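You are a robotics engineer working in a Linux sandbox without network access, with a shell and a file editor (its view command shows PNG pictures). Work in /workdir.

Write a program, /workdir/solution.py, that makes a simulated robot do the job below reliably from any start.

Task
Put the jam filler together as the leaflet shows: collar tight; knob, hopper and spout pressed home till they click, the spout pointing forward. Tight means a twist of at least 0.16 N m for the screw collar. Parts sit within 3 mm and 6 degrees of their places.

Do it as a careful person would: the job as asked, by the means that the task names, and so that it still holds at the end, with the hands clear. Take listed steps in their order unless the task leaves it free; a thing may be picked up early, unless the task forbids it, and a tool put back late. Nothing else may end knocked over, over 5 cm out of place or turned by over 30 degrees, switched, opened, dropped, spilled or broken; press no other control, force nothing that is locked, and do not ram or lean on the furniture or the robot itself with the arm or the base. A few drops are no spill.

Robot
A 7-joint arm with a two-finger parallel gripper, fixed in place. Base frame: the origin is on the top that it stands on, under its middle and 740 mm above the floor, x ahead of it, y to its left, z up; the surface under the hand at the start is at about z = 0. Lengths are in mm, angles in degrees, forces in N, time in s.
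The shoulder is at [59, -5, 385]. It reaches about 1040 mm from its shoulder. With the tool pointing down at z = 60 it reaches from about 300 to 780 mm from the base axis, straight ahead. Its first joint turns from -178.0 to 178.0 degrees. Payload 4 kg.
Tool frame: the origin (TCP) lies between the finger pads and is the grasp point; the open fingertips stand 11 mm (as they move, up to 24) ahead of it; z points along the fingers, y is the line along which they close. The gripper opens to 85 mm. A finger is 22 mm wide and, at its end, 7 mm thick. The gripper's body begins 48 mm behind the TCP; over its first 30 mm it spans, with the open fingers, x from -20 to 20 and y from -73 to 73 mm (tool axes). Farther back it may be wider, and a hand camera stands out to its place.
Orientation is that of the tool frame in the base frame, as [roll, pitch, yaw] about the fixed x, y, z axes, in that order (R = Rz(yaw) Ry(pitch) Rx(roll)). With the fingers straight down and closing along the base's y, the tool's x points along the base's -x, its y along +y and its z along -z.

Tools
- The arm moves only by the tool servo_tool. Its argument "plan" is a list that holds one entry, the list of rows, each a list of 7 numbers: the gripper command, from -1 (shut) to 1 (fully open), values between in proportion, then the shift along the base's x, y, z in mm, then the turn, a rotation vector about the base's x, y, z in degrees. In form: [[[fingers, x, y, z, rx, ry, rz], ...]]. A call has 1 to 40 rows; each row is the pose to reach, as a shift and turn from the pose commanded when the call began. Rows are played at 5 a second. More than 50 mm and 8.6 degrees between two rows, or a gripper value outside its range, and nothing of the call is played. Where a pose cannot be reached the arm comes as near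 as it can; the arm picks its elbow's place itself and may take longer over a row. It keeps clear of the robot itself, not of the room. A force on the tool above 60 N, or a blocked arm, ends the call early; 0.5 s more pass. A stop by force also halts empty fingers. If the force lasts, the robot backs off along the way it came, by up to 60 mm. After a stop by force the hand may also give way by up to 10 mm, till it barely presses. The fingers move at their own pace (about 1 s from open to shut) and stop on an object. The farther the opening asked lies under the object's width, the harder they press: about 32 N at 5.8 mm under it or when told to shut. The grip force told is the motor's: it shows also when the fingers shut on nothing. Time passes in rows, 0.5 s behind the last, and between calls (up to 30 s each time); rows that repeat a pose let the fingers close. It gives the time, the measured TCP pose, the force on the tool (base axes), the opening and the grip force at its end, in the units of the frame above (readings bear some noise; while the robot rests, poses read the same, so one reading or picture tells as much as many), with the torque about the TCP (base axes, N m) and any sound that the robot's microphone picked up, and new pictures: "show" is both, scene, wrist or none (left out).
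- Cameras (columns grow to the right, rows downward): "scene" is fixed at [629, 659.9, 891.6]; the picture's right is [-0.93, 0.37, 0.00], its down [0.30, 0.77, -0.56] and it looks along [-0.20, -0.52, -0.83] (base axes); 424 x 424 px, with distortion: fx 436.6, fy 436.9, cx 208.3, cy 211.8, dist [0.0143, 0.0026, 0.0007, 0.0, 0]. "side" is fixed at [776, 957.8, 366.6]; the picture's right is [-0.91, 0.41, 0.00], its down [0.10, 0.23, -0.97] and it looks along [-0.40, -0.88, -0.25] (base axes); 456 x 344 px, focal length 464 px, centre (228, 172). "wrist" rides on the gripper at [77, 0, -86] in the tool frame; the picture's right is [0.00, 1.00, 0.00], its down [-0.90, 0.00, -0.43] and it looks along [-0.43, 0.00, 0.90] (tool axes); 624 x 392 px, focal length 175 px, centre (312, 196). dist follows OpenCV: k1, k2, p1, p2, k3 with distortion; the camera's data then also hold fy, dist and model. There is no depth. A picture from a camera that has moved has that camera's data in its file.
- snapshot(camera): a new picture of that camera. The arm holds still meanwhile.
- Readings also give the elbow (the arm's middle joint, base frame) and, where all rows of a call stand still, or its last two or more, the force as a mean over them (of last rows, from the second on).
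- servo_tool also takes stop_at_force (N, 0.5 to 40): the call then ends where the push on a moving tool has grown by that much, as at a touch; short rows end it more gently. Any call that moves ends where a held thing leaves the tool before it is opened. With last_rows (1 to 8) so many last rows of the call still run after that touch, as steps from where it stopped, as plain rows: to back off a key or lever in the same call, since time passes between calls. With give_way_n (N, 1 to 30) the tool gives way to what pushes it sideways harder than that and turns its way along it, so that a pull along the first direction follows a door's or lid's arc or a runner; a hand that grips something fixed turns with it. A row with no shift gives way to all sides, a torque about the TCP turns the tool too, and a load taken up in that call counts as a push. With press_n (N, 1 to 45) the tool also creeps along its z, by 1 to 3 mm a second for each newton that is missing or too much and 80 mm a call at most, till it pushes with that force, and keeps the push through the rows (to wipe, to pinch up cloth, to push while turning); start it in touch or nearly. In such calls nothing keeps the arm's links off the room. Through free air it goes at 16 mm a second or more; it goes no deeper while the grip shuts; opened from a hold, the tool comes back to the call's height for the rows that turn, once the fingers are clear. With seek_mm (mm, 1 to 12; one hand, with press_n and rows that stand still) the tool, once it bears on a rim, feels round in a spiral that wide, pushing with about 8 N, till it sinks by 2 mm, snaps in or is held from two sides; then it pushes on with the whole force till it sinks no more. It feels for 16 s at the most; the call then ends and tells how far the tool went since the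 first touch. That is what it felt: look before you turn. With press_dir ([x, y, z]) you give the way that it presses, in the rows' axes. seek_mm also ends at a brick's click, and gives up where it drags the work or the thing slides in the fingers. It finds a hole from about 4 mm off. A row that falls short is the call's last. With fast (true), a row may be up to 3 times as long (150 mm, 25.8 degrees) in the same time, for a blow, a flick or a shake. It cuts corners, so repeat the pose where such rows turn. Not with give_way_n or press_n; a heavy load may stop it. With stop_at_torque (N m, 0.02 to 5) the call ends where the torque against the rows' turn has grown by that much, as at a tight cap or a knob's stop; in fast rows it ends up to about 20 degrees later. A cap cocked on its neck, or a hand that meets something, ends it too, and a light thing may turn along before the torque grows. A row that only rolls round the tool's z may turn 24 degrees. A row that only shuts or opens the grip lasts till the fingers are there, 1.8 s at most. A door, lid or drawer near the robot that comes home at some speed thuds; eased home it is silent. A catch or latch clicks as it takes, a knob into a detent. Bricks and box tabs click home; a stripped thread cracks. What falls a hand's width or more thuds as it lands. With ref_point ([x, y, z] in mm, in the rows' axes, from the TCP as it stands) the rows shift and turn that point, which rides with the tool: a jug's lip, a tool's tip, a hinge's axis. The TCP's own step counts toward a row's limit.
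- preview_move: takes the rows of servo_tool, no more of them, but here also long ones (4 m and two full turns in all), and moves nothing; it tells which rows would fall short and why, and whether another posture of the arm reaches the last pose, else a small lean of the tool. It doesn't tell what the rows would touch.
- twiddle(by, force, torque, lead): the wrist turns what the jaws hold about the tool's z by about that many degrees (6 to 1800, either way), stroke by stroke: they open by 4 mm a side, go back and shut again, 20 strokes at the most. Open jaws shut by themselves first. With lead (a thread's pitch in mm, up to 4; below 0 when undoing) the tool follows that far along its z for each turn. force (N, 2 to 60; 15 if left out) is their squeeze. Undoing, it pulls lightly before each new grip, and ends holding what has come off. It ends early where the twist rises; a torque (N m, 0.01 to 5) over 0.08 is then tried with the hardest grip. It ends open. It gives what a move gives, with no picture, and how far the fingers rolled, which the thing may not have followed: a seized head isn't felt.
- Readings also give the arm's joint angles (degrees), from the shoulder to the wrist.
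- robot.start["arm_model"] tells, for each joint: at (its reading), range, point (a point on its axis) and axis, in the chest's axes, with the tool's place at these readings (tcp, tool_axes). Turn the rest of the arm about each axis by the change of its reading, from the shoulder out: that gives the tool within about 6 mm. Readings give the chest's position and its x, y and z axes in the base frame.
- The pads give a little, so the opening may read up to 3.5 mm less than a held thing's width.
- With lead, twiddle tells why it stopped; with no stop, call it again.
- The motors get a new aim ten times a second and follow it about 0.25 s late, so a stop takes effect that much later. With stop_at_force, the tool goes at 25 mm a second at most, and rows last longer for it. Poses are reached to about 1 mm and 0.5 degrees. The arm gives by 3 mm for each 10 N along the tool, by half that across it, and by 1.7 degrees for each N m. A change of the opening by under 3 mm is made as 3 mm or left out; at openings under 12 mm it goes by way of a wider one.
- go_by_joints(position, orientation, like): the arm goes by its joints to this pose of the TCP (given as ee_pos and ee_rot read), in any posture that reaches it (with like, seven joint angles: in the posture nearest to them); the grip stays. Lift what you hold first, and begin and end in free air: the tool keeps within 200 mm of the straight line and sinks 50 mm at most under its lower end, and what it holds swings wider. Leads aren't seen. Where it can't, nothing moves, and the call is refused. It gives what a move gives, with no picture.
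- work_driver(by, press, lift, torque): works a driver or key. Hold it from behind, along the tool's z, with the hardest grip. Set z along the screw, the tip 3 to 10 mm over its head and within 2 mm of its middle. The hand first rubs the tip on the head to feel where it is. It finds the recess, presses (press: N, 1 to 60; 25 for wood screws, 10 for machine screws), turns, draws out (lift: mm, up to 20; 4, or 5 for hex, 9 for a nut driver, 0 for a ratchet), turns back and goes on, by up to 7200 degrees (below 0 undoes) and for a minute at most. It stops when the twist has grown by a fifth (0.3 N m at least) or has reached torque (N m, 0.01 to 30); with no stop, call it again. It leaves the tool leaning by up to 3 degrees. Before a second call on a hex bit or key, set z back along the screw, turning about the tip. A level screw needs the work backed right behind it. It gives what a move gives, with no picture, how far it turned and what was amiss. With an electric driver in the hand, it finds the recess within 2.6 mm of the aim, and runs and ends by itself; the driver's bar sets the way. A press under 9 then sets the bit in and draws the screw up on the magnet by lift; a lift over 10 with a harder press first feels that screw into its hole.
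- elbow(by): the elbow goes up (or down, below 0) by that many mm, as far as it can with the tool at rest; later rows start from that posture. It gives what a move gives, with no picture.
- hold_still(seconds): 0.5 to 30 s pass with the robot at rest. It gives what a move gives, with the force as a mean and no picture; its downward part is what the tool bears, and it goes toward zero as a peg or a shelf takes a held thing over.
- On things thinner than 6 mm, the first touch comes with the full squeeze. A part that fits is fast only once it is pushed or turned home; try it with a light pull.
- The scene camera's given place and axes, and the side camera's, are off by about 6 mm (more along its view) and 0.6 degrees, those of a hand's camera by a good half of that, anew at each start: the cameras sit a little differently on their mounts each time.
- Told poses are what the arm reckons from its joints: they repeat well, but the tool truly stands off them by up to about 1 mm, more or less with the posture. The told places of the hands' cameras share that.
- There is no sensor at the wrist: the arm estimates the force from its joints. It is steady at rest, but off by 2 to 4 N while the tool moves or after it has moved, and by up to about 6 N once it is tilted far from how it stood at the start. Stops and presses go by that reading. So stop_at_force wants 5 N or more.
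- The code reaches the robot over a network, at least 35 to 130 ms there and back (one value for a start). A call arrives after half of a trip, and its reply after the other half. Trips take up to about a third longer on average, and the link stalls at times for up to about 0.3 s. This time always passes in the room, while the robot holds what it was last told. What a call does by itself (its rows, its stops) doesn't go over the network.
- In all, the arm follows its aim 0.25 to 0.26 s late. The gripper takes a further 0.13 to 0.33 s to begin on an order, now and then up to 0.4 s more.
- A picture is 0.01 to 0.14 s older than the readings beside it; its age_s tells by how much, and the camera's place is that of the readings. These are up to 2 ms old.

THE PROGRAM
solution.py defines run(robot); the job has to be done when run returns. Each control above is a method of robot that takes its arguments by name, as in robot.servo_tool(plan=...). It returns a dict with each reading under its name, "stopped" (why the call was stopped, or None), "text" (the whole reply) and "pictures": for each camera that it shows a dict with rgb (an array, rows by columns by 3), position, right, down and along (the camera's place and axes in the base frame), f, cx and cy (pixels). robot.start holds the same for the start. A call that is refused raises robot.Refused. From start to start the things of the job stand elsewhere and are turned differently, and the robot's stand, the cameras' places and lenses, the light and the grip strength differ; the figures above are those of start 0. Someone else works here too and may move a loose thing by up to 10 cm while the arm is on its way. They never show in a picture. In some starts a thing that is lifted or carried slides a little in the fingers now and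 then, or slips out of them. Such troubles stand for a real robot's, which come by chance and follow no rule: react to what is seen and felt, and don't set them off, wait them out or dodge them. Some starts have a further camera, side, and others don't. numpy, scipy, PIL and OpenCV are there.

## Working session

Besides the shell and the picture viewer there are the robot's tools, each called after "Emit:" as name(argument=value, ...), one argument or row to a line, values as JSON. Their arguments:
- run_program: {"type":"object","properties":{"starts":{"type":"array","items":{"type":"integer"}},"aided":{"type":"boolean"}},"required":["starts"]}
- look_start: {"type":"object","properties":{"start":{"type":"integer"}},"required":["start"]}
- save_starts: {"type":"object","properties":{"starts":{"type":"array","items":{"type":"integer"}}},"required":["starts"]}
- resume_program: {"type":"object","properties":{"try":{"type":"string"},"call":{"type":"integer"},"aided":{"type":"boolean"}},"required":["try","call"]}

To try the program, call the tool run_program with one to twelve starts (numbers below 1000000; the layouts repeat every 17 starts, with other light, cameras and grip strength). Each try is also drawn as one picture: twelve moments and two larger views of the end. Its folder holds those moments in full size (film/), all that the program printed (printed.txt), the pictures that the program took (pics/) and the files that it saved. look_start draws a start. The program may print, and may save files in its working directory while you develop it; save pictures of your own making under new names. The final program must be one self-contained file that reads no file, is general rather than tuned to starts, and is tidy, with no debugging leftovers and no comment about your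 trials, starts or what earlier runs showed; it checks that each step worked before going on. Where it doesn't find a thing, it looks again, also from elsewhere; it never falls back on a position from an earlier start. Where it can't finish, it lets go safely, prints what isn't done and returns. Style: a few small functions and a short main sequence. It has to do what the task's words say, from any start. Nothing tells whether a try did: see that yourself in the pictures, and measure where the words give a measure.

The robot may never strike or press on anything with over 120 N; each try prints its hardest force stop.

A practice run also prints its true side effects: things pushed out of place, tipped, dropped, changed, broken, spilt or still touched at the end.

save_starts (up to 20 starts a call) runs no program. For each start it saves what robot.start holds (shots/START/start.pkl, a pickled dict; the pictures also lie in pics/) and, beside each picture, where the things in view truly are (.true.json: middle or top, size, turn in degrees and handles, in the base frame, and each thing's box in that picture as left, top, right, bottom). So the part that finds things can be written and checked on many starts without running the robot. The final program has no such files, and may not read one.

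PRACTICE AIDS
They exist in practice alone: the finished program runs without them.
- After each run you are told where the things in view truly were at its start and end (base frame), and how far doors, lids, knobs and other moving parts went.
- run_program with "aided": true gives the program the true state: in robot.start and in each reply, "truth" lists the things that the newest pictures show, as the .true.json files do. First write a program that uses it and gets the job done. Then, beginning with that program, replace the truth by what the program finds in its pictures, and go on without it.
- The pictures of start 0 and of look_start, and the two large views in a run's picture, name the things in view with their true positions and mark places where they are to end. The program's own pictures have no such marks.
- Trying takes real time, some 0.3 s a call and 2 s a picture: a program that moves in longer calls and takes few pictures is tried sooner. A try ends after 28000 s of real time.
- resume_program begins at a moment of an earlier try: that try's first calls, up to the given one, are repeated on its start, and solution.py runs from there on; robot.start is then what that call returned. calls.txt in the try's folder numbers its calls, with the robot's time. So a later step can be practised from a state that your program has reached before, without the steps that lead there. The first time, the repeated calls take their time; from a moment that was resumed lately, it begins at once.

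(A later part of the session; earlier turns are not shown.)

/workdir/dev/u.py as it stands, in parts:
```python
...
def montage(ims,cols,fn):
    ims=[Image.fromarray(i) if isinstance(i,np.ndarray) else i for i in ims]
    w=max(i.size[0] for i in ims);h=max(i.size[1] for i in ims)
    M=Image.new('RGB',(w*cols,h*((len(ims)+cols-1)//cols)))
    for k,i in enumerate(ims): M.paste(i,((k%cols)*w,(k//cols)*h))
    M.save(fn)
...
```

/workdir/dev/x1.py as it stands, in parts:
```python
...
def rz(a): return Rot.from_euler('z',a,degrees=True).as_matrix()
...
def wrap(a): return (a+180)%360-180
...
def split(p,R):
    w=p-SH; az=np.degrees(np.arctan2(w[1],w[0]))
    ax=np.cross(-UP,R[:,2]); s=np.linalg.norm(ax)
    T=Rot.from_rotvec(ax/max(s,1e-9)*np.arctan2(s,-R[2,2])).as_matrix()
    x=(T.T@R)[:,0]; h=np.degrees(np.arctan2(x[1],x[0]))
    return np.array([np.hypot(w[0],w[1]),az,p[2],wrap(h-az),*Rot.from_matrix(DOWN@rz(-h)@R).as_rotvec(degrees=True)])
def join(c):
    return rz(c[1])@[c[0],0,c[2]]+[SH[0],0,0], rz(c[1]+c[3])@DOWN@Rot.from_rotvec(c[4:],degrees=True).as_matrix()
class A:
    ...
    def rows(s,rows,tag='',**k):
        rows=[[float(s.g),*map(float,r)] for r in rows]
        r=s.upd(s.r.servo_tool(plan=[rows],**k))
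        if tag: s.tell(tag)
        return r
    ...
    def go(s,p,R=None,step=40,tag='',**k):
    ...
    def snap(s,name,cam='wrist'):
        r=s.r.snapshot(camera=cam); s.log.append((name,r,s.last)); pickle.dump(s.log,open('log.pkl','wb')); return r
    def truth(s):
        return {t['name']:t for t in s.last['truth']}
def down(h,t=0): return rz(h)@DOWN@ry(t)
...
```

```bash
cd /workdir
mkdir -p src; cat > dev/x2.py <<'EOF'
import cv2
def reds(rgb):
    h,s,v=cv2.split(cv2.cvtColor(rgb,cv2.COLOR_RGB2HSV).astype(int))
    return (((h<5)|(h>168))&(s>125)&(v>45))|((h>102)&(h<122)&(s>150)&(v>70))
def centre(pic):
    X,Y=np.meshgrid(np.arange(-900,1000,5.),np.arange(-950,950,5.),indexing='ij')
    P=np.stack([X,Y,0*X+10],-1)-pic['position']; z=P@pic['along']
    u=pic['cx']+pic['f']*(P@pic['right'])/z; v=pic['cy']+pic['f']*(P@pic['down'])/z
    m=cv2.remap(reds(pic['rgb']).astype(np.float32),u.astype(np.float32),v.astype(np.float32),cv2.INTER_LINEAR)*(z>0)*(np.hypot(X-60,Y)<900)
    m=cv2.GaussianBlur(m,(0,0),24); i=np.unravel_index(m.argmax(),m.shape)
    return np.array([X[i],Y[i],0])
def reach(p,R):
    return np.linalg.norm(p-R[:,2]*310-SH)
EOF
python3 -c "
exec(open('dev/x1.py').read()); exec(open('dev/x2.py').read())
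import json,glob
for s in range(17):
    d=pickle.load(open(f'shots/{s}/start.pkl','rb')); T={}
    for f in glob.glob(f'shots/{s}/pics/*.true.json'):
        for t in json.load(open(f))['things']: T[t['name']]=t
    b=T['jam filler base']; R=rz(b['yaw']+(180 if s==5 else 0)); c=centre(d['pictures']['scene'])
    loc=lambda p:tuple(int(x) for x in ((np.array(p)-b['centre'])@R)[:2])
    print(s,loc(c),'robot',loc([60,0,0]),' '.join(n.split()[-1][:4]+str(loc(T[n]['centre'])).replace(' ','') for n in ('spring','plunger','valve ball','hopper lid','screw collar','red plunger knob','spout','jam hopper','leaflet') if n in T))
"
cat dev/x1.py dev/x2.py > solution.py; cat >> solution.py <<'EOF'
def run(robot):
    a=A(robot); c=centre(robot.start['pictures']['scene']); az=np.degrees(np.arctan2(c[1],c[0]-60))
    q7=robot.start['joint angles'][6]; s=np.sign(q7)
    a.rows([[0,0,0,0,0,-s*8*(i+1)] for i in range(5)])
    for k,th in enumerate((150,90,30,-30,-90,-150)):
        th*=s; p=c+rz(az+th)@[120,0,285]; az2=np.degrees(np.arctan2(p[1],p[0]-60))
        h=az2+np.clip(wrap(az+th-az2),-125,125); R=down(h,12*(k%2))
        while reach(p,R)>700: R=Rot.from_rotvec(rz(az2)@[0,-3,0],degrees=True).as_matrix()@R
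        a.go(p,R); a.snap('survey'); 
    a.snap('scene','scene')
EOF
```

```text
0 (-114, -49) robot (393, -288) spri(256,-27) plun(66,106) ball(61,-193) lid(-79,-211) coll(278,85) knob(169,-100) spou(-224,-76) hopp(-175,93)
1 (-154, -89) robot (563, -252) spri(44,-147) plun(139,96) ball(-287,-57) lid(-108,-232) coll(137,-123) knob(188,3) spou(-170,-113) hopp(-180,36) leaf(61,257)
2 (-165, -61) robot (335, -305) spri(-26,-178) plun(156,-89) ball(153,30) lid(-103,-154) coll(43,-149) knob(220,-59) spou(-202,-193) hopp(-197,67) leaf(77,227)
3 (-118, -80) robot (242, -365) spri(27,-115) plun(190,-81) ball(-249,-37) lid(-78,-153) coll(128,-185) knob(38,-213) spou(7,87) hopp(-181,47) leaf(15,233)
4 (-137, -53) robot (432, -297) spri(170,-60) plun(38,106) ball(-229,-168) lid(-121,-241) coll(-2,-149) knob(120,-159) spou(-127,-109) hopp(-180,50)
5 (-145, -32) robot (424, -262) spri(157,63) plun(151,-67) ball(-165,-175) lid(-38,-195) coll(95,123) knob(272,84) spou(-49,133) hopp(-201,97)
6 (-159, -47) robot (329, -265) spri(-81,115) plun(137,-91) ball(-98,-122) lid(-51,-239) coll(21,-119) knob(220,5) spou(-273,-153) hopp(-214,69) leaf(-11,252)
7 (-82, -49) robot (574, -366) spri(20,-105) plun(76,95) ball(119,-139) lid(-78,-260) coll(234,85) knob(-99,-143) spou(76,-218) hopp(-204,42) leaf(701,201)
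8 (-78, -155) robot (617, -58) spri(205,-48) plun(-25,-149) ball(-137,-303) lid(-8,-307) coll(75,-122) knob(222,-173) spou(120,-205) hopp(-177,-103) leaf(-64,210)
9 (-75, -177) robot (605, -228) spri(188,123) plun(204,-139) ball(80,-102) lid(-7,-227) coll(109,-209) knob(217,-74) spou(-87,-261) hopp(-174,-158)
10 (-110, -70) robot (582, -247) spri(70,-141) plun(176,13) ball(-228,-88) lid(-65,-186) coll(30,105) knob(144,-97) spou(57,-234) hopp(-180,50) leaf(40,243)
11 (-116, -48) robot (351, -298) spri(161,-82) plun(200,0) ball(9,93) lid(-25,-196) coll(181,-226) knob(167,60) spou(-216,-198) hopp(-191,58)
12 (-65, -74) robot (609, -270) spri(122,-164) plun(159,-71) ball(-115,-170) lid(18,-216) coll(188,-8) knob(162,75) spou(-200,-156) hopp(-169,-14)
13 (-117, -15) robot (473, -271) spri(96,106) plun(46,120) ball(-179,-174) lid(68,-161) coll(191,-142) knob(211,21) spou(-247,86) hopp(-169,80) leaf(36,258)
14 (-130, -104) robot (374, -280) spri(62,-257) plun(175,-149) ball(-138,-62) lid(-37,-191) coll(73,-125) knob(177,-8) spou(-169,-232) hopp(-221,4)
15 (-150, -103) robot (578, -260) spri(38,-162) plun(180,-120) ball(67,-91) lid(-91,-133) coll(174,69) knob(-131,-279) spou(-9,113) hopp(-216,-5)
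16 (-102, -64) robot (568, -254) spri(122,102) plun(88,-153) ball(-117,-157) lid(-18,-138) coll(161,-92) knob(-115,-233) spou(-248,-164) hopp(-212,58)
```

Emit:
run_program(
  starts=[0,1,2,3,4,5,6,7,8],
  aided=true,
)

```text
start 0: the program ran to its end; ended at 17 s after 14 calls; force stops 0; side effects: none; picture: runs/013_start0/film.png
truly, at the start (base frame, mm): jam filler base middle [541.0, 83.0, 53.0], turned -134.0 degrees; spring middle [343.0, -83.0, 18.0], turned 155.0 degrees; plunger middle [571.0, -39.0, 42.0], turned -93.0 degrees; valve ball middle [359.0, 173.0, 9.0], turned 83.0 degrees; hopper lid middle [444.0, 287.0, 17.0], turned 15.0 degrees; screw collar middle [409.0, -177.0, 9.0], turned 79.0 degrees; red plunger knob middle [351.0, 31.0, 14.0], turned -23.0 degrees; spout middle [642.0, 298.0, 7.0], turned 30.0 degrees; jam hopper middle [730.0, 144.0, 60.0], turned 57.0 degrees; parts holder middle [642.0, 209.0, 13.0], turned -137.0 degrees
truly, at the end (base frame, mm): jam filler base middle [541.0, 83.0, 53.0], turned -134.0 degrees; spring middle [343.0, -83.0, 18.0], turned 155.0 degrees; plunger middle [571.0, -39.0, 42.0], turned -93.0 degrees; valve ball middle [359.0, 173.0, 9.0], turned 83.0 degrees; hopper lid middle [444.0, 287.0, 17.0], turned 15.0 degrees; screw collar middle [409.0, -177.0, 9.0], turned 79.0 degrees; red plunger knob middle [351.0, 31.0, 14.0], turned -23.0 degrees; spout middle [642.0, 298.0, 7.0], turned 30.0 degrees; jam hopper middle [730.0, 144.0, 60.0], turned 57.0 degrees; parts holder middle [642.0, 209.0, 13.0], turned -137.0 degrees; leaflet middle [698.0, -130.0, 133.0], turned -137.0 degrees; gingerbread chimney middle [318.0, -149.0, 20.0], turned -135.0 degrees

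start 1: the program ran to its end; ended at 20 s after 14 calls; force stops 0; side effects: none; picture: runs/013_start1/film.png
truly, at the start (base frame, mm): jam filler base middle [322.0, 559.0, 53.0], turned -91.0 degrees; spring middle [174.0, 517.0, 18.0], turned -69.0 degrees; plunger middle [416.0, 418.0, 42.0], turned -174.0 degrees; valve ball middle [270.0, 847.0, 9.0], turned -32.0 degrees; hopper lid middle [91.0, 672.0, 17.0], turned -10.0 degrees; screw collar middle [196.0, 424.0, 9.0], turned -17.0 degrees; red plunger knob middle [322.0, 370.0, 14.0], turned -33.0 degrees; spout middle [211.0, 731.0, 13.0], turned -114.0 degrees; jam hopper middle [362.0, 739.0, 60.0], turned 79.0 degrees; leaflet middle [578.0, 493.0, 133.0], turned -90.0 degrees; gingerbread chimney middle [330.0, 270.0, 20.0], turned -90.0 degrees; door gable middle [406.0, 155.0, 62.0], turned -90.0 degrees; gingerbread wall middle [364.0, 155.0, 40.0], turned -90.0 degrees; gingerbread wall middle [322.0, 155.0, 40.0], turned -90.0 degrees; gingerbread roof middle [215.0, 234.0, 10.0], turned -90.0 degrees; window gable middle [448.0, 155.0, 62.0], turned -90.0 degrees
truly, at the end (base frame, mm): jam filler base middle [322.0, 559.0, 53.0], turned -91.0 degrees; spring middle [174.0, 517.0, 18.0], turned -69.0 degrees; plunger middle [416.0, 418.0, 42.0], turned -174.0 degrees; valve ball middle [270.0, 847.0, 9.0], turned -32.0 degrees; hopper lid middle [91.0, 672.0, 17.0], turned -10.0 degrees; screw collar middle [196.0, 424.0, 9.0], turned -17.0 degrees; red plunger knob middle [322.0, 370.0, 14.0], turned -33.0 degrees; spout middle [211.0, 731.0, 13.0], turned -114.0 degrees; jam hopper middle [362.0, 739.0, 60.0], turned 79.0 degrees; parts holder middle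 [288.0, 753.0, 13.0], turned -101.0 degrees; leaflet middle [578.0, 493.0, 133.0], turned -90.0 degrees; gingerbread chimney middle [330.0, 270.0, 20.0], turned -90.0 degrees

start 2: the program ran to its end; ended at 17 s after 14 calls; force stops 0; side effects: none; picture: runs/013_start2/film.png
truly, at the start (base frame, mm): jam filler base middle [512.0, 37.0, 53.0], turned -133.0 degrees; spring middle [399.0, 178.0, 18.0], turned -157.0 degrees; plunger middle [340.0, -16.0, 42.0], turned -50.0 degrees; valve ball middle [430.0, -96.0, 9.0], turned 115.0 degrees; hopper lid middle [470.0, 218.0, 17.0], turned 45.0 degrees; screw collar middle [373.0, 107.0, 9.0], turned 21.0 degrees; red plunger knob middle [318.0, -84.0, 14.0], turned 166.0 degrees; spout middle [509.0, 317.0, 7.0], turned -57.0 degrees; jam hopper middle [696.0, 136.0, 60.0], turned 45.0 degrees; parts holder middle [643.0, 188.0, 13.0], turned -135.0 degrees; leaflet middle [626.0, -175.0, 133.0], turned -135.0 degrees
truly, at the end (base frame, mm): jam filler base middle [512.0, 37.0, 53.0], turned -133.0 degrees; spring middle [399.0, 178.0, 18.0], turned -157.0 degrees; plunger middle [340.0, -16.0, 42.0], turned -50.0 degrees; valve ball middle [430.0, -96.0, 9.0], turned 115.0 degrees; hopper lid middle [470.0, 218.0, 17.0], turned 45.0 degrees; screw collar middle [373.0, 107.0, 9.0], turned 21.0 degrees; red plunger knob middle [318.0, -84.0, 14.0], turned 166.0 degrees; spout middle [509.0, 317.0, 7.0], turned -57.0 degrees; jam hopper middle [696.0, 136.0, 60.0], turned 45.0 degrees; parts holder middle [643.0, 188.0, 13.0], turned -135.0 degrees; leaflet middle [626.0, -175.0, 133.0], turned -135.0 degrees

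start 3: the program ran to its end; ended at 19 s after 14 calls; force stops 0; side effects: none; picture: runs/013_start3/film.png
truly, at the start (base frame, mm): jam filler base middle [321.0, -352.0, 53.0], turned -177.0 degrees; spring middle [287.0, -238.0, 18.0], turned 162.0 degrees; plunger middle [127.0, -281.0, 42.0], turned -139.0 degrees; valve ball middle [568.0, -302.0, 9.0], turned -67.0 degrees; hopper lid middle [391.0, -195.0, 17.0], turned 171.0 degrees; screw collar middle [183.0, -173.0, 9.0], turned -147.0 degrees; red plunger knob middle [271.0, -141.0, 14.0], turned 4.0 degrees; spout middle [318.0, -440.0, 12.0], turned -91.0 degrees; jam hopper middle [505.0, -390.0, 60.0], turned 0.0 degrees; parts holder middle [505.0, -315.0, 13.0], turned -180.0 degrees; leaflet middle [318.0, -586.0, 133.0], turned -179.0 degrees
truly, at the end (base frame, mm): jam filler base middle [321.0, -352.0, 53.0], turned -177.0 degrees; spring middle [287.0, -238.0, 18.0], turned 162.0 degrees; plunger middle [127.0, -281.0, 42.0], turned -139.0 degrees; valve ball middle [568.0, -302.0, 9.0], turned -67.0 degrees; hopper lid middle [391.0, -195.0, 17.0], turned 171.0 degrees; screw collar middle [183.0, -173.0, 9.0], turned -147.0 degrees; red plunger knob middle [271.0, -141.0, 14.0], turned 4.0 degrees; spout middle [318.0, -440.0, 12.0], turned -91.0 degrees; jam hopper middle [505.0, -390.0, 60.0], turned 0.0 degrees; parts holder middle [505.0, -315.0, 13.0], turned -180.0 degrees

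start 4: the program ran to its end; ended at 19 s after 14 calls; force stops 0; side effects: none; picture: runs/013_start4/film.png
truly, at the start (base frame, mm): jam filler base middle [576.0, 95.0, 53.0], turned -135.0 degrees; spring middle [413.0, 17.0, 18.0], turned -105.0 degrees; plunger middle [624.0, -8.0, 42.0], turned 25.0 degrees; valve ball middle [619.0, 377.0, 9.0], turned -75.0 degrees; hopper lid middle [491.0, 352.0, 17.0], turned 144.0 degrees; screw collar middle [472.0, 203.0, 9.0], turned 3.0 degrees; red plunger knob middle [378.0, 122.0, 14.0], turned -25.0 degrees; spout middle [589.0, 263.0, 7.0], turned 12.0 degrees; jam hopper middle [739.0, 187.0, 60.0], turned 45.0 degrees
truly, at the end (base frame, mm): jam filler base middle [576.0, 95.0, 53.0], turned -135.0 degrees; spring middle [413.0, 17.0, 18.0], turned -105.0 degrees; plunger middle [624.0, -8.0, 42.0], turned 25.0 degrees; valve ball middle [619.0, 377.0, 9.0], turned -75.0 degrees; hopper lid middle [491.0, 352.0, 17.0], turned 144.0 degrees; screw collar middle [472.0, 203.0, 9.0], turned 3.0 degrees; red plunger knob middle [378.0, 122.0, 14.0], turned -25.0 degrees; spout middle [589.0, 263.0, 7.0], turned 12.0 degrees; jam hopper middle [739.0, 187.0, 60.0], turned 45.0 degrees; parts holder middle [686.0, 240.0, 13.0], turned -135.0 degrees; leaflet middle [747.0, -75.0, 133.0], turned -136.0 degrees; gingerbread chimney middle [354.0, -113.0, 20.0], turned -135.0 degrees

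start 5: the program ran to its end; ended at 18 s after 14 calls; force stops 0; side effects: none; picture: runs/013_start5/film.png
truly, at the start (base frame, mm): jam filler base middle [548.0, 106.0, 53.0], turned 44.0 degrees; spring middle [479.0, -49.0, 18.0], turned 23.0 degrees; plunger middle [392.0, 49.0, 42.0], turned 44.0 degrees; valve ball middle [545.0, 347.0, 9.0], turned -167.0 degrees; hopper lid middle [440.0, 273.0, 17.0], turned 112.0 degrees; screw collar middle [565.0, -49.0, 9.0], turned 122.0 degrees; red plunger knob middle [411.0, -144.0, 14.0], turned -27.0 degrees; spout middle [676.0, 44.0, 7.0], turned 44.0 degrees; jam hopper middle [761.0, 176.0, 60.0], turned 34.0 degrees; gingerbread roof middle [247.0, -57.0, 10.0], turned -135.0 degrees
truly, at the end (base frame, mm): jam filler base middle [548.0, 106.0, 53.0], turned 44.0 degrees; spring middle [479.0, -49.0, 18.0], turned 23.0 degrees; plunger middle [392.0, 49.0, 42.0], turned 44.0 degrees; valve ball middle [545.0, 347.0, 9.0], turned -167.0 degrees; hopper lid middle [440.0, 273.0, 17.0], turned 112.0 degrees; screw collar middle [565.0, -49.0, 9.0], turned 122.0 degrees; red plunger knob middle [411.0, -144.0, 14.0], turned -27.0 degrees; spout middle [676.0, 44.0, 7.0], turned 44.0 degrees; jam hopper middle [761.0, 176.0, 60.0], turned 34.0 degrees; parts holder middle [719.0, 238.0, 13.0], turned -146.0 degrees; leaflet middle [720.0, -105.0, 133.0], turned -135.0 degrees; gingerbread chimney middle [354.0, -113.0, 20.0], turned -135.0 degrees

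start 6: the program ran to its end; ended at 19 s after 14 calls; force stops 0; side effects: none; picture: runs/013_start6/film.png
truly, at the start (base frame, mm): jam filler base middle [483.0, 23.0, 53.0], turned -138.0 degrees; spring middle [621.0, -8.0, 18.0], turned -15.0 degrees; plunger middle [320.0, -1.0, 42.0], turned 174.0 degrees; valve ball middle [474.0, 180.0, 9.0], turned 25.0 degrees; hopper lid middle [361.0, 236.0, 17.0], turned 112.0 degrees; screw collar middle [387.0, 97.0, 9.0], turned -168.0 degrees; red plunger knob middle [323.0, -129.0, 14.0], turned 118.0 degrees; spout middle [584.0, 320.0, 7.0], turned -63.0 degrees; jam hopper middle [689.0, 115.0, 60.0], turned 44.0 degrees; leaflet middle [661.0, -157.0, 133.0], turned -134.0 degrees; gingerbread chimney middle [283.0, -184.0, 20.0], turned -135.0 degrees; parts holder middle [637.0, 169.0, 13.0], turned -136.0 degrees; door gable middle [255.0, -319.0, 62.0], turned -135.0 degrees; window gable middle [285.0, -349.0, 62.0], turned -135.0 degrees
truly, at the end (base frame, mm): jam filler base middle [483.0, 23.0, 53.0], turned -138.0 degrees; spring middle [621.0, -8.0, 18.0], turned -15.0 degrees; plunger middle [320.0, -1.0, 42.0], turned 174.0 degrees; valve ball middle [474.0, 180.0, 9.0], turned 25.0 degrees; hopper lid middle [361.0, 236.0, 17.0], turned 112.0 degrees; screw collar middle [387.0, 97.0, 9.0], turned -168.0 degrees; red plunger knob middle [323.0, -129.0, 14.0], turned 118.0 degrees; spout middle [584.0, 320.0, 7.0], turned -63.0 degrees; jam hopper middle [689.0, 115.0, 60.0], turned 44.0 degrees; parts holder middle [637.0, 169.0, 13.0], turned -136.0 degrees; leaflet middle [661.0, -157.0, 133.0], turned -134.0 degrees

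start 7: the program ran to its end; ended at 22 s after 14 calls; force stops 0; side effects: none; picture: runs/013_start7/film.png
truly, at the start (base frame, mm): jam filler base middle [265.0, -650.0, 53.0], turned 140.0 degrees; spring middle [317.0, -556.0, 18.0], turned -67.0 degrees; plunger middle [145.0, -674.0, 42.0], turned -42.0 degrees; valve ball middle [263.0, -466.0, 9.0], turned -48.0 degrees; hopper lid middle [492.0, -501.0, 17.0], turned -146.0 degrees; screw collar middle [30.0, -565.0, 9.0], turned 136.0 degrees; red plunger knob middle [433.0, -604.0, 14.0], turned 144.0 degrees; spout middle [347.0, -433.0, 7.0], turned -46.0 degrees; jam hopper middle [394.0, -814.0, 50.0], turned 100.0 degrees; window gable middle [-136.0, -426.0, 62.0], turned 135.0 degrees; door gable middle [-107.0, -397.0, 62.0], turned 135.0 degrees; gingerbread wall middle [-77.0, -367.0, 40.0], turned 135.0 degrees; gingerbread wall middle [-47.0, -337.0, 40.0], turned 135.0 degrees; biscuit rack middle [-92.0, -382.0, 10.0], turned 135.0 degrees; gingerbread chimney middle [28.0, -424.0, 20.0], turned 135.0 degrees; leaflet middle [-402.0, -353.0, 133.0], turned 135.0 degrees
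truly, at the end (base frame, mm): jam filler base middle [265.0, -650.0, 53.0], turned 140.0 degrees; spring middle [317.0, -556.0, 18.0], turned -67.0 degrees; plunger middle [145.0, -674.0, 42.0], turned -42.0 degrees; valve ball middle [263.0, -466.0, 9.0], turned -48.0 degrees; hopper lid middle [492.0, -501.0, 17.0], turned -146.0 degrees; screw collar middle [30.0, -565.0, 9.0], turned 136.0 degrees; red plunger knob middle [433.0, -604.0, 14.0], turned 144.0 degrees; spout middle [347.0, -433.0, 7.0], turned -46.0 degrees; jam hopper middle [394.0, -814.0, 50.0], turned 100.0 degrees; parts holder middle [382.0, -756.0, 13.0], turned 135.0 degrees; gingerbread chimney middle [28.0, -424.0, 20.0], turned 135.0 degrees

start 8: the program ran to its end; ended at 20 s after 14 calls; force stops 0; side effects: none; picture: runs/013_start8/film.png
truly, at the start (base frame, mm): jam filler base middle [365.0, 540.0, 53.0], turned -114.0 degrees; spring middle [237.0, 372.0, 18.0], turned 62.0 degrees; plunger middle [239.0, 624.0, 42.0], turned 95.0 degrees; valve ball middle [144.0, 789.0, 9.0], turned 79.0 degrees; hopper lid middle [88.0, 673.0, 17.0], turned 66.0 degrees; screw collar middle [222.0, 521.0, 9.0], turned -15.0 degrees; red plunger knob middle [116.0, 407.0, 14.0], turned -119.0 degrees; spout middle [128.0, 514.0, 7.0], turned -85.0 degrees; jam hopper middle [342.0, 744.0, 60.0], turned -135.0 degrees; gingerbread chimney middle [330.0, 270.0, 20.0], turned -90.0 degrees; door gable middle [406.0, 155.0, 62.0], turned -90.0 degrees; gingerbread wall middle [364.0, 155.0, 40.0], turned -90.0 degrees; gingerbread wall middle [322.0, 155.0, 40.0], turned -90.0 degrees; leaflet middle [583.0, 513.0, 133.0], turned -92.0 degrees; window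 gable middle [448.0, 155.0, 62.0], turned -90.0 degrees; gingerbread roof middle [215.0, 234.0, 10.0], turned -90.0 degrees
truly, at the end (base frame, mm): jam filler base middle [365.0, 540.0, 53.0], turned -114.0 degrees; spring middle [237.0, 372.0, 18.0], turned 62.0 degrees; plunger middle [239.0, 624.0, 42.0], turned 95.0 degrees; valve ball middle [144.0, 789.0, 9.0], turned 79.0 degrees; hopper lid middle [88.0, 673.0, 17.0], turned 66.0 degrees; screw collar middle [222.0, 521.0, 9.0], turned -15.0 degrees; red plunger knob middle [116.0, 407.0, 14.0], turned -119.0 degrees; spout middle [128.0, 514.0, 7.0], turned -85.0 degrees; jam hopper middle [342.0, 744.0, 60.0], turned -135.0 degrees; parts holder middle [326.0, 733.0, 13.0], turned -92.0 degrees; leaflet middle [583.0, 513.0, 133.0], turned -92.0 degrees; gingerbread chimney middle [330.0, 270.0, 20.0], turned -90.0 degrees; gingerbread roof middle [215.0, 234.0, 10.0], turned -90.0 degrees
```

Emit:
run_program(
  starts=[9,10,11,12,13,14,15,16],
  aided=true,
)

```text
start 9: the program ran to its end; ended at 19 s after 14 calls; force stops 0; side effects: none; picture: runs/014_start9/film.png
truly, at the start (base frame, mm): jam filler base middle [586.0, -377.0, 53.0], turned 165.0 degrees; spring middle [372.0, -447.0, 18.0], turned 97.0 degrees; plunger middle [425.0, -189.0, 42.0], turned -94.0 degrees; valve ball middle [535.0, -257.0, 9.0], turned 176.0 degrees; hopper lid middle [652.0, -159.0, 17.0], turned -84.0 degrees; screw collar middle [535.0, -146.0, 9.0], turned -47.0 degrees; red plunger knob middle [395.0, -249.0, 14.0], turned -35.0 degrees; spout middle [738.0, -147.0, 8.0], turned -152.0 degrees; jam hopper middle [796.0, -269.0, 60.0], turned -77.0 degrees; gingerbread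 chimney middle [270.0, -330.0, 20.0], turned 180.0 degrees; gingerbread wall middle [155.0, -322.0, 40.0], turned 180.0 degrees; door gable middle [155.0, -406.0, 62.0], turned 180.0 degrees; gingerbread wall middle [155.0, -364.0, 40.0], turned 180.0 degrees; window gable middle [155.0, -448.0, 62.0], turned 180.0 degrees; gingerbread roof middle [234.0, -215.0, 10.0], turned 180.0 degrees; biscuit rack middle [155.0, -385.0, 10.0], turned 180.0 degrees
truly, at the end (base frame, mm): jam filler base middle [586.0, -377.0, 53.0], turned 165.0 degrees; spring middle [372.0, -447.0, 18.0], turned 97.0 degrees; plunger middle [425.0, -189.0, 42.0], turned -94.0 degrees; valve ball middle [535.0, -257.0, 9.0], turned 176.0 degrees; hopper lid middle [652.0, -159.0, 17.0], turned -84.0 degrees; screw collar middle [535.0, -146.0, 9.0], turned -47.0 degrees; red plunger knob middle [395.0, -249.0, 14.0], turned -35.0 degrees; spout middle [738.0, -147.0, 8.0], turned -152.0 degrees; jam hopper middle [796.0, -269.0, 60.0], turned -77.0 degrees; parts holder middle [773.0, -251.0, 13.0], turned -169.0 degrees

start 10: the program ran to its end; ended at 20 s after 14 calls; force stops 0; side effects: none; picture: runs/014_start10/film.png
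truly, at the start (base frame, mm): jam filler base middle [647.0, 237.0, 53.0], turned -135.0 degrees; spring middle [497.0, 287.0, 18.0], turned 88.0 degrees; plunger middle [532.0, 103.0, 42.0], turned 53.0 degrees; valve ball middle [746.0, 461.0, 9.0], turned 165.0 degrees; hopper lid middle [561.0, 415.0, 17.0], turned -149.0 degrees; screw collar middle [700.0, 141.0, 9.0], turned -150.0 degrees; red plunger knob middle [476.0, 204.0, 14.0], turned -42.0 degrees; spout middle [440.0, 362.0, 7.0], turned 151.0 degrees; jam hopper middle [810.0, 329.0, 60.0], turned 45.0 degrees; window gable middle [426.0, -137.0, 62.0], turned -135.0 degrees; door gable middle [397.0, -107.0, 62.0], turned -135.0 degrees; gingerbread chimney middle [424.0, 28.0, 20.0], turned -135.0 degrees; gingerbread wall middle [367.0, -77.0, 40.0], turned -135.0 degrees; gingerbread wall middle [337.0, -47.0, 40.0], turned -135.0 degrees; leaflet middle [791.0, 36.0, 133.0], turned -135.0 degrees; biscuit rack middle [382.0, -92.0, 10.0], turned -135.0 degrees
truly, at the end (base frame, mm): jam filler base middle [647.0, 237.0, 53.0], turned -135.0 degrees; spring middle [497.0, 287.0, 18.0], turned 88.0 degrees; plunger middle [532.0, 103.0, 42.0], turned 53.0 degrees; valve ball middle [746.0, 461.0, 9.0], turned 165.0 degrees; hopper lid middle [561.0, 415.0, 17.0], turned -149.0 degrees; screw collar middle [700.0, 141.0, 9.0], turned -150.0 degrees; red plunger knob middle [476.0, 204.0, 14.0], turned -42.0 degrees; spout middle [440.0, 362.0, 7.0], turned 151.0 degrees; jam hopper middle [810.0, 329.0, 60.0], turned 45.0 degrees; parts holder middle [757.0, 382.0, 13.0], turned -135.0 degrees; leaflet middle [791.0, 36.0, 133.0], turned -135.0 degrees; gingerbread chimney middle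 [424.0, 28.0, 20.0], turned -135.0 degrees

start 11: the program ran to its end; ended at 19 s after 14 calls; force stops 0; side effects: none; picture: runs/014_start11/film.png
truly, at the start (base frame, mm): jam filler base middle [520.0, 29.0, 53.0], turned -136.0 degrees; spring middle [347.0, -24.0, 18.0], turned 107.0 degrees; plunger middle [376.0, -111.0, 42.0], turned 92.0 degrees; valve ball middle [578.0, -45.0, 9.0], turned 138.0 degrees; hopper lid middle [402.0, 188.0, 17.0], turned 170.0 degrees; screw collar middle [232.0, 66.0, 9.0], turned 82.0 degrees; red plunger knob middle [441.0, -131.0, 14.0], turned 136.0 degrees; spout middle [538.0, 322.0, 7.0], turned -17.0 degrees; jam hopper middle [699.0, 120.0, 60.0], turned 57.0 degrees; parts holder middle [636.0, 161.0, 13.0], turned -123.0 degrees
truly, at the end (base frame, mm): jam filler base middle [520.0, 29.0, 53.0], turned -136.0 degrees; spring middle [347.0, -24.0, 18.0], turned 107.0 degrees; plunger middle [376.0, -111.0, 42.0], turned 92.0 degrees; valve ball middle [578.0, -45.0, 9.0], turned 138.0 degrees; hopper lid middle [402.0, 188.0, 17.0], turned 170.0 degrees; screw collar middle [232.0, 66.0, 9.0], turned 82.0 degrees; red plunger knob middle [441.0, -131.0, 14.0], turned 136.0 degrees; spout middle [538.0, 322.0, 7.0], turned -17.0 degrees; jam hopper middle [699.0, 120.0, 60.0], turned 57.0 degrees; parts holder middle [636.0, 161.0, 13.0], turned -123.0 degrees; leaflet middle [664.0, -160.0, 133.0], turned -136.0 degrees; gingerbread chimney middle [283.0, -184.0, 20.0], turned -135.0 degrees

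start 12: the program ran to its end; ended at 21 s after 14 calls; force stops 0; side effects: none; picture: runs/014_start12/film.png
truly, at the start (base frame, mm): jam filler base middle [298.0, 623.0, 53.0], turned -87.0 degrees; spring middle [140.0, 492.0, 18.0], turned -38.0 degrees; plunger middle [235.0, 460.0, 42.0], turned -55.0 degrees; valve ball middle [122.0, 729.0, 9.0], turned 85.0 degrees; hopper lid middle [83.0, 593.0, 17.0], turned 120.0 degrees; screw collar middle [299.0, 434.0, 9.0], turned 12.0 degrees; red plunger knob middle [382.0, 465.0, 14.0], turned -58.0 degrees; spout middle [131.0, 815.0, 11.0], turned 175.0 degrees; jam hopper middle [275.0, 792.0, 60.0], turned 174.0 degrees; gingerbread chimney middle [280.0, 320.0, 20.0], turned -90.0 degrees; door gable middle [356.0, 205.0, 62.0], turned -90.0 degrees; gingerbread wall middle [272.0, 205.0, 40.0], turned -90.0 degrees; gingerbread wall middle [314.0, 205.0, 40.0], turned -90.0 degrees; window gable middle [398.0, 205.0, 62.0], turned -90.0 degrees; gingerbread roof middle [165.0, 284.0, 10.0], turned -90.0 degrees; biscuit rack middle [335.0, 205.0, 10.0], turned -90.0 degrees
truly, at the end (base frame, mm): jam filler base middle [298.0, 623.0, 53.0], turned -87.0 degrees; spring middle [140.0, 492.0, 18.0], turned -38.0 degrees; plunger middle [235.0, 460.0, 42.0], turned -55.0 degrees; valve ball middle [122.0, 729.0, 9.0], turned 85.0 degrees; hopper lid middle [83.0, 593.0, 17.0], turned 120.0 degrees; screw collar middle [299.0, 434.0, 9.0], turned 12.0 degrees; red plunger knob middle [382.0, 465.0, 14.0], turned -58.0 degrees; spout middle [131.0, 815.0, 11.0], turned 175.0 degrees; jam hopper middle [275.0, 792.0, 60.0], turned 174.0 degrees; leaflet middle [537.0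, 574.0, 133.0], turned -91.0 degrees; gingerbread chimney middle [280.0, 320.0, 20.0], turned -90.0 degrees; parts holder middle [265.0, 805.0, 13.0], turned -90.0 degrees; gingerbread roof middle [165.0, 284.0, 10.0], turned -90.0 degrees; gingerbread wall middle [272.0, 205.0, 40.0], turned -90.0 degrees; door gable middle [356.0, 205.0, 62.0], turned -90.0 degrees; gingerbread wall middle [314.0, 205.0, 40.0], turned -90.0 degrees

start 13: the program ran to its end; ended at 20 s after 14 calls; force stops 0; side effects: none; picture: runs/014_start13/film.png
truly, at the start (base frame, mm): jam filler base middle [315.0, 483.0, 53.0], turned -88.0 degrees; spring middle [425.0, 390.0, 18.0], turned -97.0 degrees; plunger middle [437.0, 441.0, 42.0], turned 144.0 degrees; valve ball middle [134.0, 656.0, 9.0], turned 82.0 degrees; hopper lid middle [156.0, 409.0, 17.0], turned 28.0 degrees; screw collar middle [179.0, 287.0, 9.0], turned -150.0 degrees; red plunger knob middle [344.0, 272.0, 14.0], turned -49.0 degrees; spout middle [393.0, 733.0, -13.0], turned 171.0 degrees; jam hopper middle [390.0, 655.0, 60.0], turned 90.0 degrees; window gable middle [448.0, 55.0, 62.0], turned -90.0 degrees; door gable middle [406.0, 55.0, 62.0], turned -90.0 degrees; leaflet middle [575.0, 456.0, 133.0], turned -90.0 degrees; gingerbread chimney middle [330.0, 170.0, 20.0], turned -90.0 degrees; gingerbread wall middle [364.0, 55.0, 40.0], turned -90.0 degrees; gingerbread wall middle [322.0, 55.0, 40.0], turned -90.0 degrees; biscuit rack middle [385.0, 55.0, 10.0], turned -90.0 degrees
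truly, at the end (base frame, mm): jam filler base middle [315.0, 483.0, 53.0], turned -88.0 degrees; spring middle [425.0, 390.0, 18.0], turned -97.0 degrees; plunger middle [437.0, 441.0, 42.0], turned 144.0 degrees; valve ball middle [134.0, 656.0, 9.0], turned 82.0 degrees; hopper lid middle [156.0, 409.0, 17.0], turned 28.0 degrees; screw collar middle [179.0, 287.0, 9.0], turned -150.0 degrees; red plunger knob middle [344.0, 272.0, 14.0], turned -49.0 degrees; spout middle [393.0, 733.0, -13.0], turned 171.0 degrees; jam hopper middle [390.0, 655.0, 60.0], turned 90.0 degrees; leaflet middle [575.0, 456.0, 133.0], turned -90.0 degrees; parts holder middle [315.0, 655.0, 13.0], turned -90.0 degrees; gingerbread chimney middle [330.0, 170.0, 20.0], turned -90.0 degrees

start 14: the program ran to its end; ended at 19 s after 14 calls; force stops 0; side effects: none; picture: runs/014_start14/film.png
truly, at the start (base frame, mm): jam filler base middle [340.0, 375.0, 53.0], turned -90.0 degrees; spring middle [83.0, 312.0, 18.0], turned -13.0 degrees; plunger middle [191.0, 199.0, 42.0], turned -18.0 degrees; valve ball middle [277.0, 513.0, 9.0], turned -38.0 degrees; hopper lid middle [149.0, 412.0, 17.0], turned 76.0 degrees; screw collar middle [215.0, 301.0, 9.0], turned 12.0 degrees; red plunger knob middle [332.0, 198.0, 14.0], turned 81.0 degrees; spout middle [107.0, 544.0, 10.0], turned 129.0 degrees; jam hopper middle [344.0, 596.0, 60.0], turned 95.0 degrees; parts holder middle [269.0, 589.0, 13.0], turned -85.0 degrees
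truly, at the end (base frame, mm): jam filler base middle [340.0, 375.0, 53.0], turned -90.0 degrees; spring middle [83.0, 312.0, 18.0], turned -13.0 degrees; plunger middle [191.0, 199.0, 42.0], turned -18.0 degrees; valve ball middle [277.0, 513.0, 9.0], turned -38.0 degrees; hopper lid middle [149.0, 412.0, 17.0], turned 76.0 degrees; screw collar middle [215.0, 301.0, 9.0], turned 12.0 degrees; red plunger knob middle [332.0, 198.0, 14.0], turned 81.0 degrees; spout middle [107.0, 544.0, 10.0], turned 129.0 degrees; jam hopper middle [344.0, 596.0, 60.0], turned 95.0 degrees; parts holder middle [269.0, 589.0, 13.0], turned -85.0 degrees; leaflet middle [548.0, 376.0, 133.0], turned -80.0 degrees; gingerbread chimney middle [330.0, 70.0, 20.0], turned -90.0 degrees

start 15: the program ran to its end; ended at 19 s after 14 calls; force stops 0; side effects: none; picture: runs/014_start15/film.png
truly, at the start (base frame, mm): jam filler base middle [624.0, -290.0, 53.0], turned 177.0 degrees; spring middle [594.0, -126.0, 18.0], turned -101.0 degrees; plunger middle [450.0, -160.0, 42.0], turned -12.0 degrees; valve ball middle [561.0, -195.0, 9.0], turned -158.0 degrees; hopper lid middle [722.0, -161.0, 17.0], turned 1.0 degrees; screw collar middle [446.0, -350.0, 9.0], turned 69.0 degrees; red plunger knob middle [770.0, -18.0, 14.0], turned 100.0 degrees; spout middle [628.0, -404.0, 9.0], turned 107.0 degrees; jam hopper middle [840.0, -296.0, 60.0], turned -1.0 degrees
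truly, at the end (base frame, mm): jam filler base middle [624.0, -290.0, 53.0], turned 177.0 degrees; spring middle [594.0, -126.0, 18.0], turned -101.0 degrees; plunger middle [450.0, -160.0, 42.0], turned -12.0 degrees; valve ball middle [561.0, -195.0, 9.0], turned -158.0 degrees; hopper lid middle [722.0, -161.0, 17.0], turned 1.0 degrees; screw collar middle [446.0, -350.0, 9.0], turned 69.0 degrees; red plunger knob middle [770.0, -18.0, 14.0], turned 100.0 degrees; spout middle [628.0, -404.0, 9.0], turned 107.0 degrees; jam hopper middle [840.0, -296.0, 60.0], turned -1.0 degrees; parts holder middle [841.0, -221.0, 13.0], turned 179.0 degrees; leaflet middle [630.0, -533.0, 133.0], turned 180.0 degrees; gingerbread chimney middle [320.0, -280.0, 20.0], turned 180.0 degrees

start 16: the program ran to its end; ended at 19 s after 14 calls; force stops 0; side effects: none; picture: runs/014_start16/film.png
truly, at the start (base frame, mm): jam filler base middle [344.0, 554.0, 53.0], turned -93.0 degrees; spring middle [440.0, 426.0, 18.0], turned -52.0 degrees; plunger middle [186.0, 474.0, 42.0], turned 86.0 degrees; valve ball middle [193.0, 680.0, 9.0], turned -146.0 degrees; hopper lid middle [207.0, 580.0, 17.0], turned 97.0 degrees; screw collar middle [243.0, 398.0, 9.0], turned 23.0 degrees; red plunger knob middle [117.0, 682.0, 14.0], turned -10.0 degrees; spout middle [193.0, 811.0, 7.0], turned -65.0 degrees; jam hopper middle [414.0, 763.0, 60.0], turned 97.0 degrees; gingerbread roof middle [215.0, 234.0, 10.0], turned -90.0 degrees
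truly, at the end (base frame, mm): jam filler base middle [344.0, 554.0, 53.0], turned -93.0 degrees; spring middle [440.0, 426.0, 18.0], turned -52.0 degrees; plunger middle [186.0, 474.0, 42.0], turned 86.0 degrees; valve ball middle [193.0, 680.0, 9.0], turned -146.0 degrees; hopper lid middle [207.0, 580.0, 17.0], turned 97.0 degrees; screw collar middle [243.0, 398.0, 9.0], turned 23.0 degrees; red plunger knob middle [117.0, 682.0, 14.0], turned -10.0 degrees; spout middle [193.0, 811.0, 7.0], turned -65.0 degrees; jam hopper middle [414.0, 763.0, 60.0], turned 97.0 degrees; leaflet middle [587.0, 518.0, 133.0], turned -89.0 degrees; parts holder middle [339.0, 754.0, 13.0], turned -83.0 degrees; gingerbread chimney middle [330.0, 270.0, 20.0], turned -90.0 degrees; gingerbread roof middle [215.0, 234.0, 10.0], turned -90.0 degrees
```

```bash
cd /workdir
cat > dev/data.py <<'EOF'
import pickle, json, glob
SHORT={'jam filler base':'base','spring':'spring','plunger':'plunger','valve ball':'ball','hopper lid':'lid','screw collar':'collar','red plunger knob':'knob','spout':'spout','jam hopper':'hopper','parts holder':'holder','leaflet':'leaflet','gingerbread chimney':'chimney'}
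def survey(s):
    L=pickle.load(open(f'/workdir/runs/{"013" if s<9 else "014"}_start{s}/log.pkl','rb'))
    T={}
    for n,r,l in L:
        for t in r['truth']:
            if t['name'] in SHORT and (SHORT[t['name']] not in T or t['name']!='leaflet' or sum((a-b)**2 for a,b in zip(t['centre'],T['base']['centre']))<350**2): T[SHORT[t['name']]]=t
    return [(r['pictures']['wrist'],l) for n,r,l in L if n=='survey'],T
EOF
python3 -c "
import sys; sys.path.insert(0,'dev')
from u import *; from data import *
ims=[]
for s in (13,7):
    V,T=survey(s); ims+=[p['rgb'] for p,l in V]
    print([l['joint angles'] for p,l in V])
montage(ims,3,'v/a.png')
"
```

```text
[[55.9, 42.1, -35.8, 75.5, 24.6, 69.7, 106.8], [64.0, 56.3, -29.4, 44.5, 12.4, 80.7, 76.2], [69.9, 58.7, -11.8, 35.8, 11.2, 71.2, 21.5], [66.6, 56.0, 0.8, 41.3, 5.5, 65.9, -29.4], [60.5, 54.5, 8.0, 41.9, -6.4, 84.0, -76.7], [77.8, 43.4, 21.3, 67.6, -4.8, 77.6, -122.2]]
[[-67.8, 49.5, 8.8, 52.4, -6.8, 78.4, -121.7], [-67.2, 57.7, 8.6, 38.0, 5.7, 71.6, -87.0], [-73.2, 58.8, -10.1, 42.8, 11.7, 45.9, -31.0], [-70.8, 61.6, -23.5, 39.1, 17.7, 49.7, 22.5], [-65.1, 58.4, -29.9, 40.6, 28.3, 70.6, 69.6], [-75.1, 61.8, -40.9, 36.0, 24.5, 94.9, 116.8]]
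```

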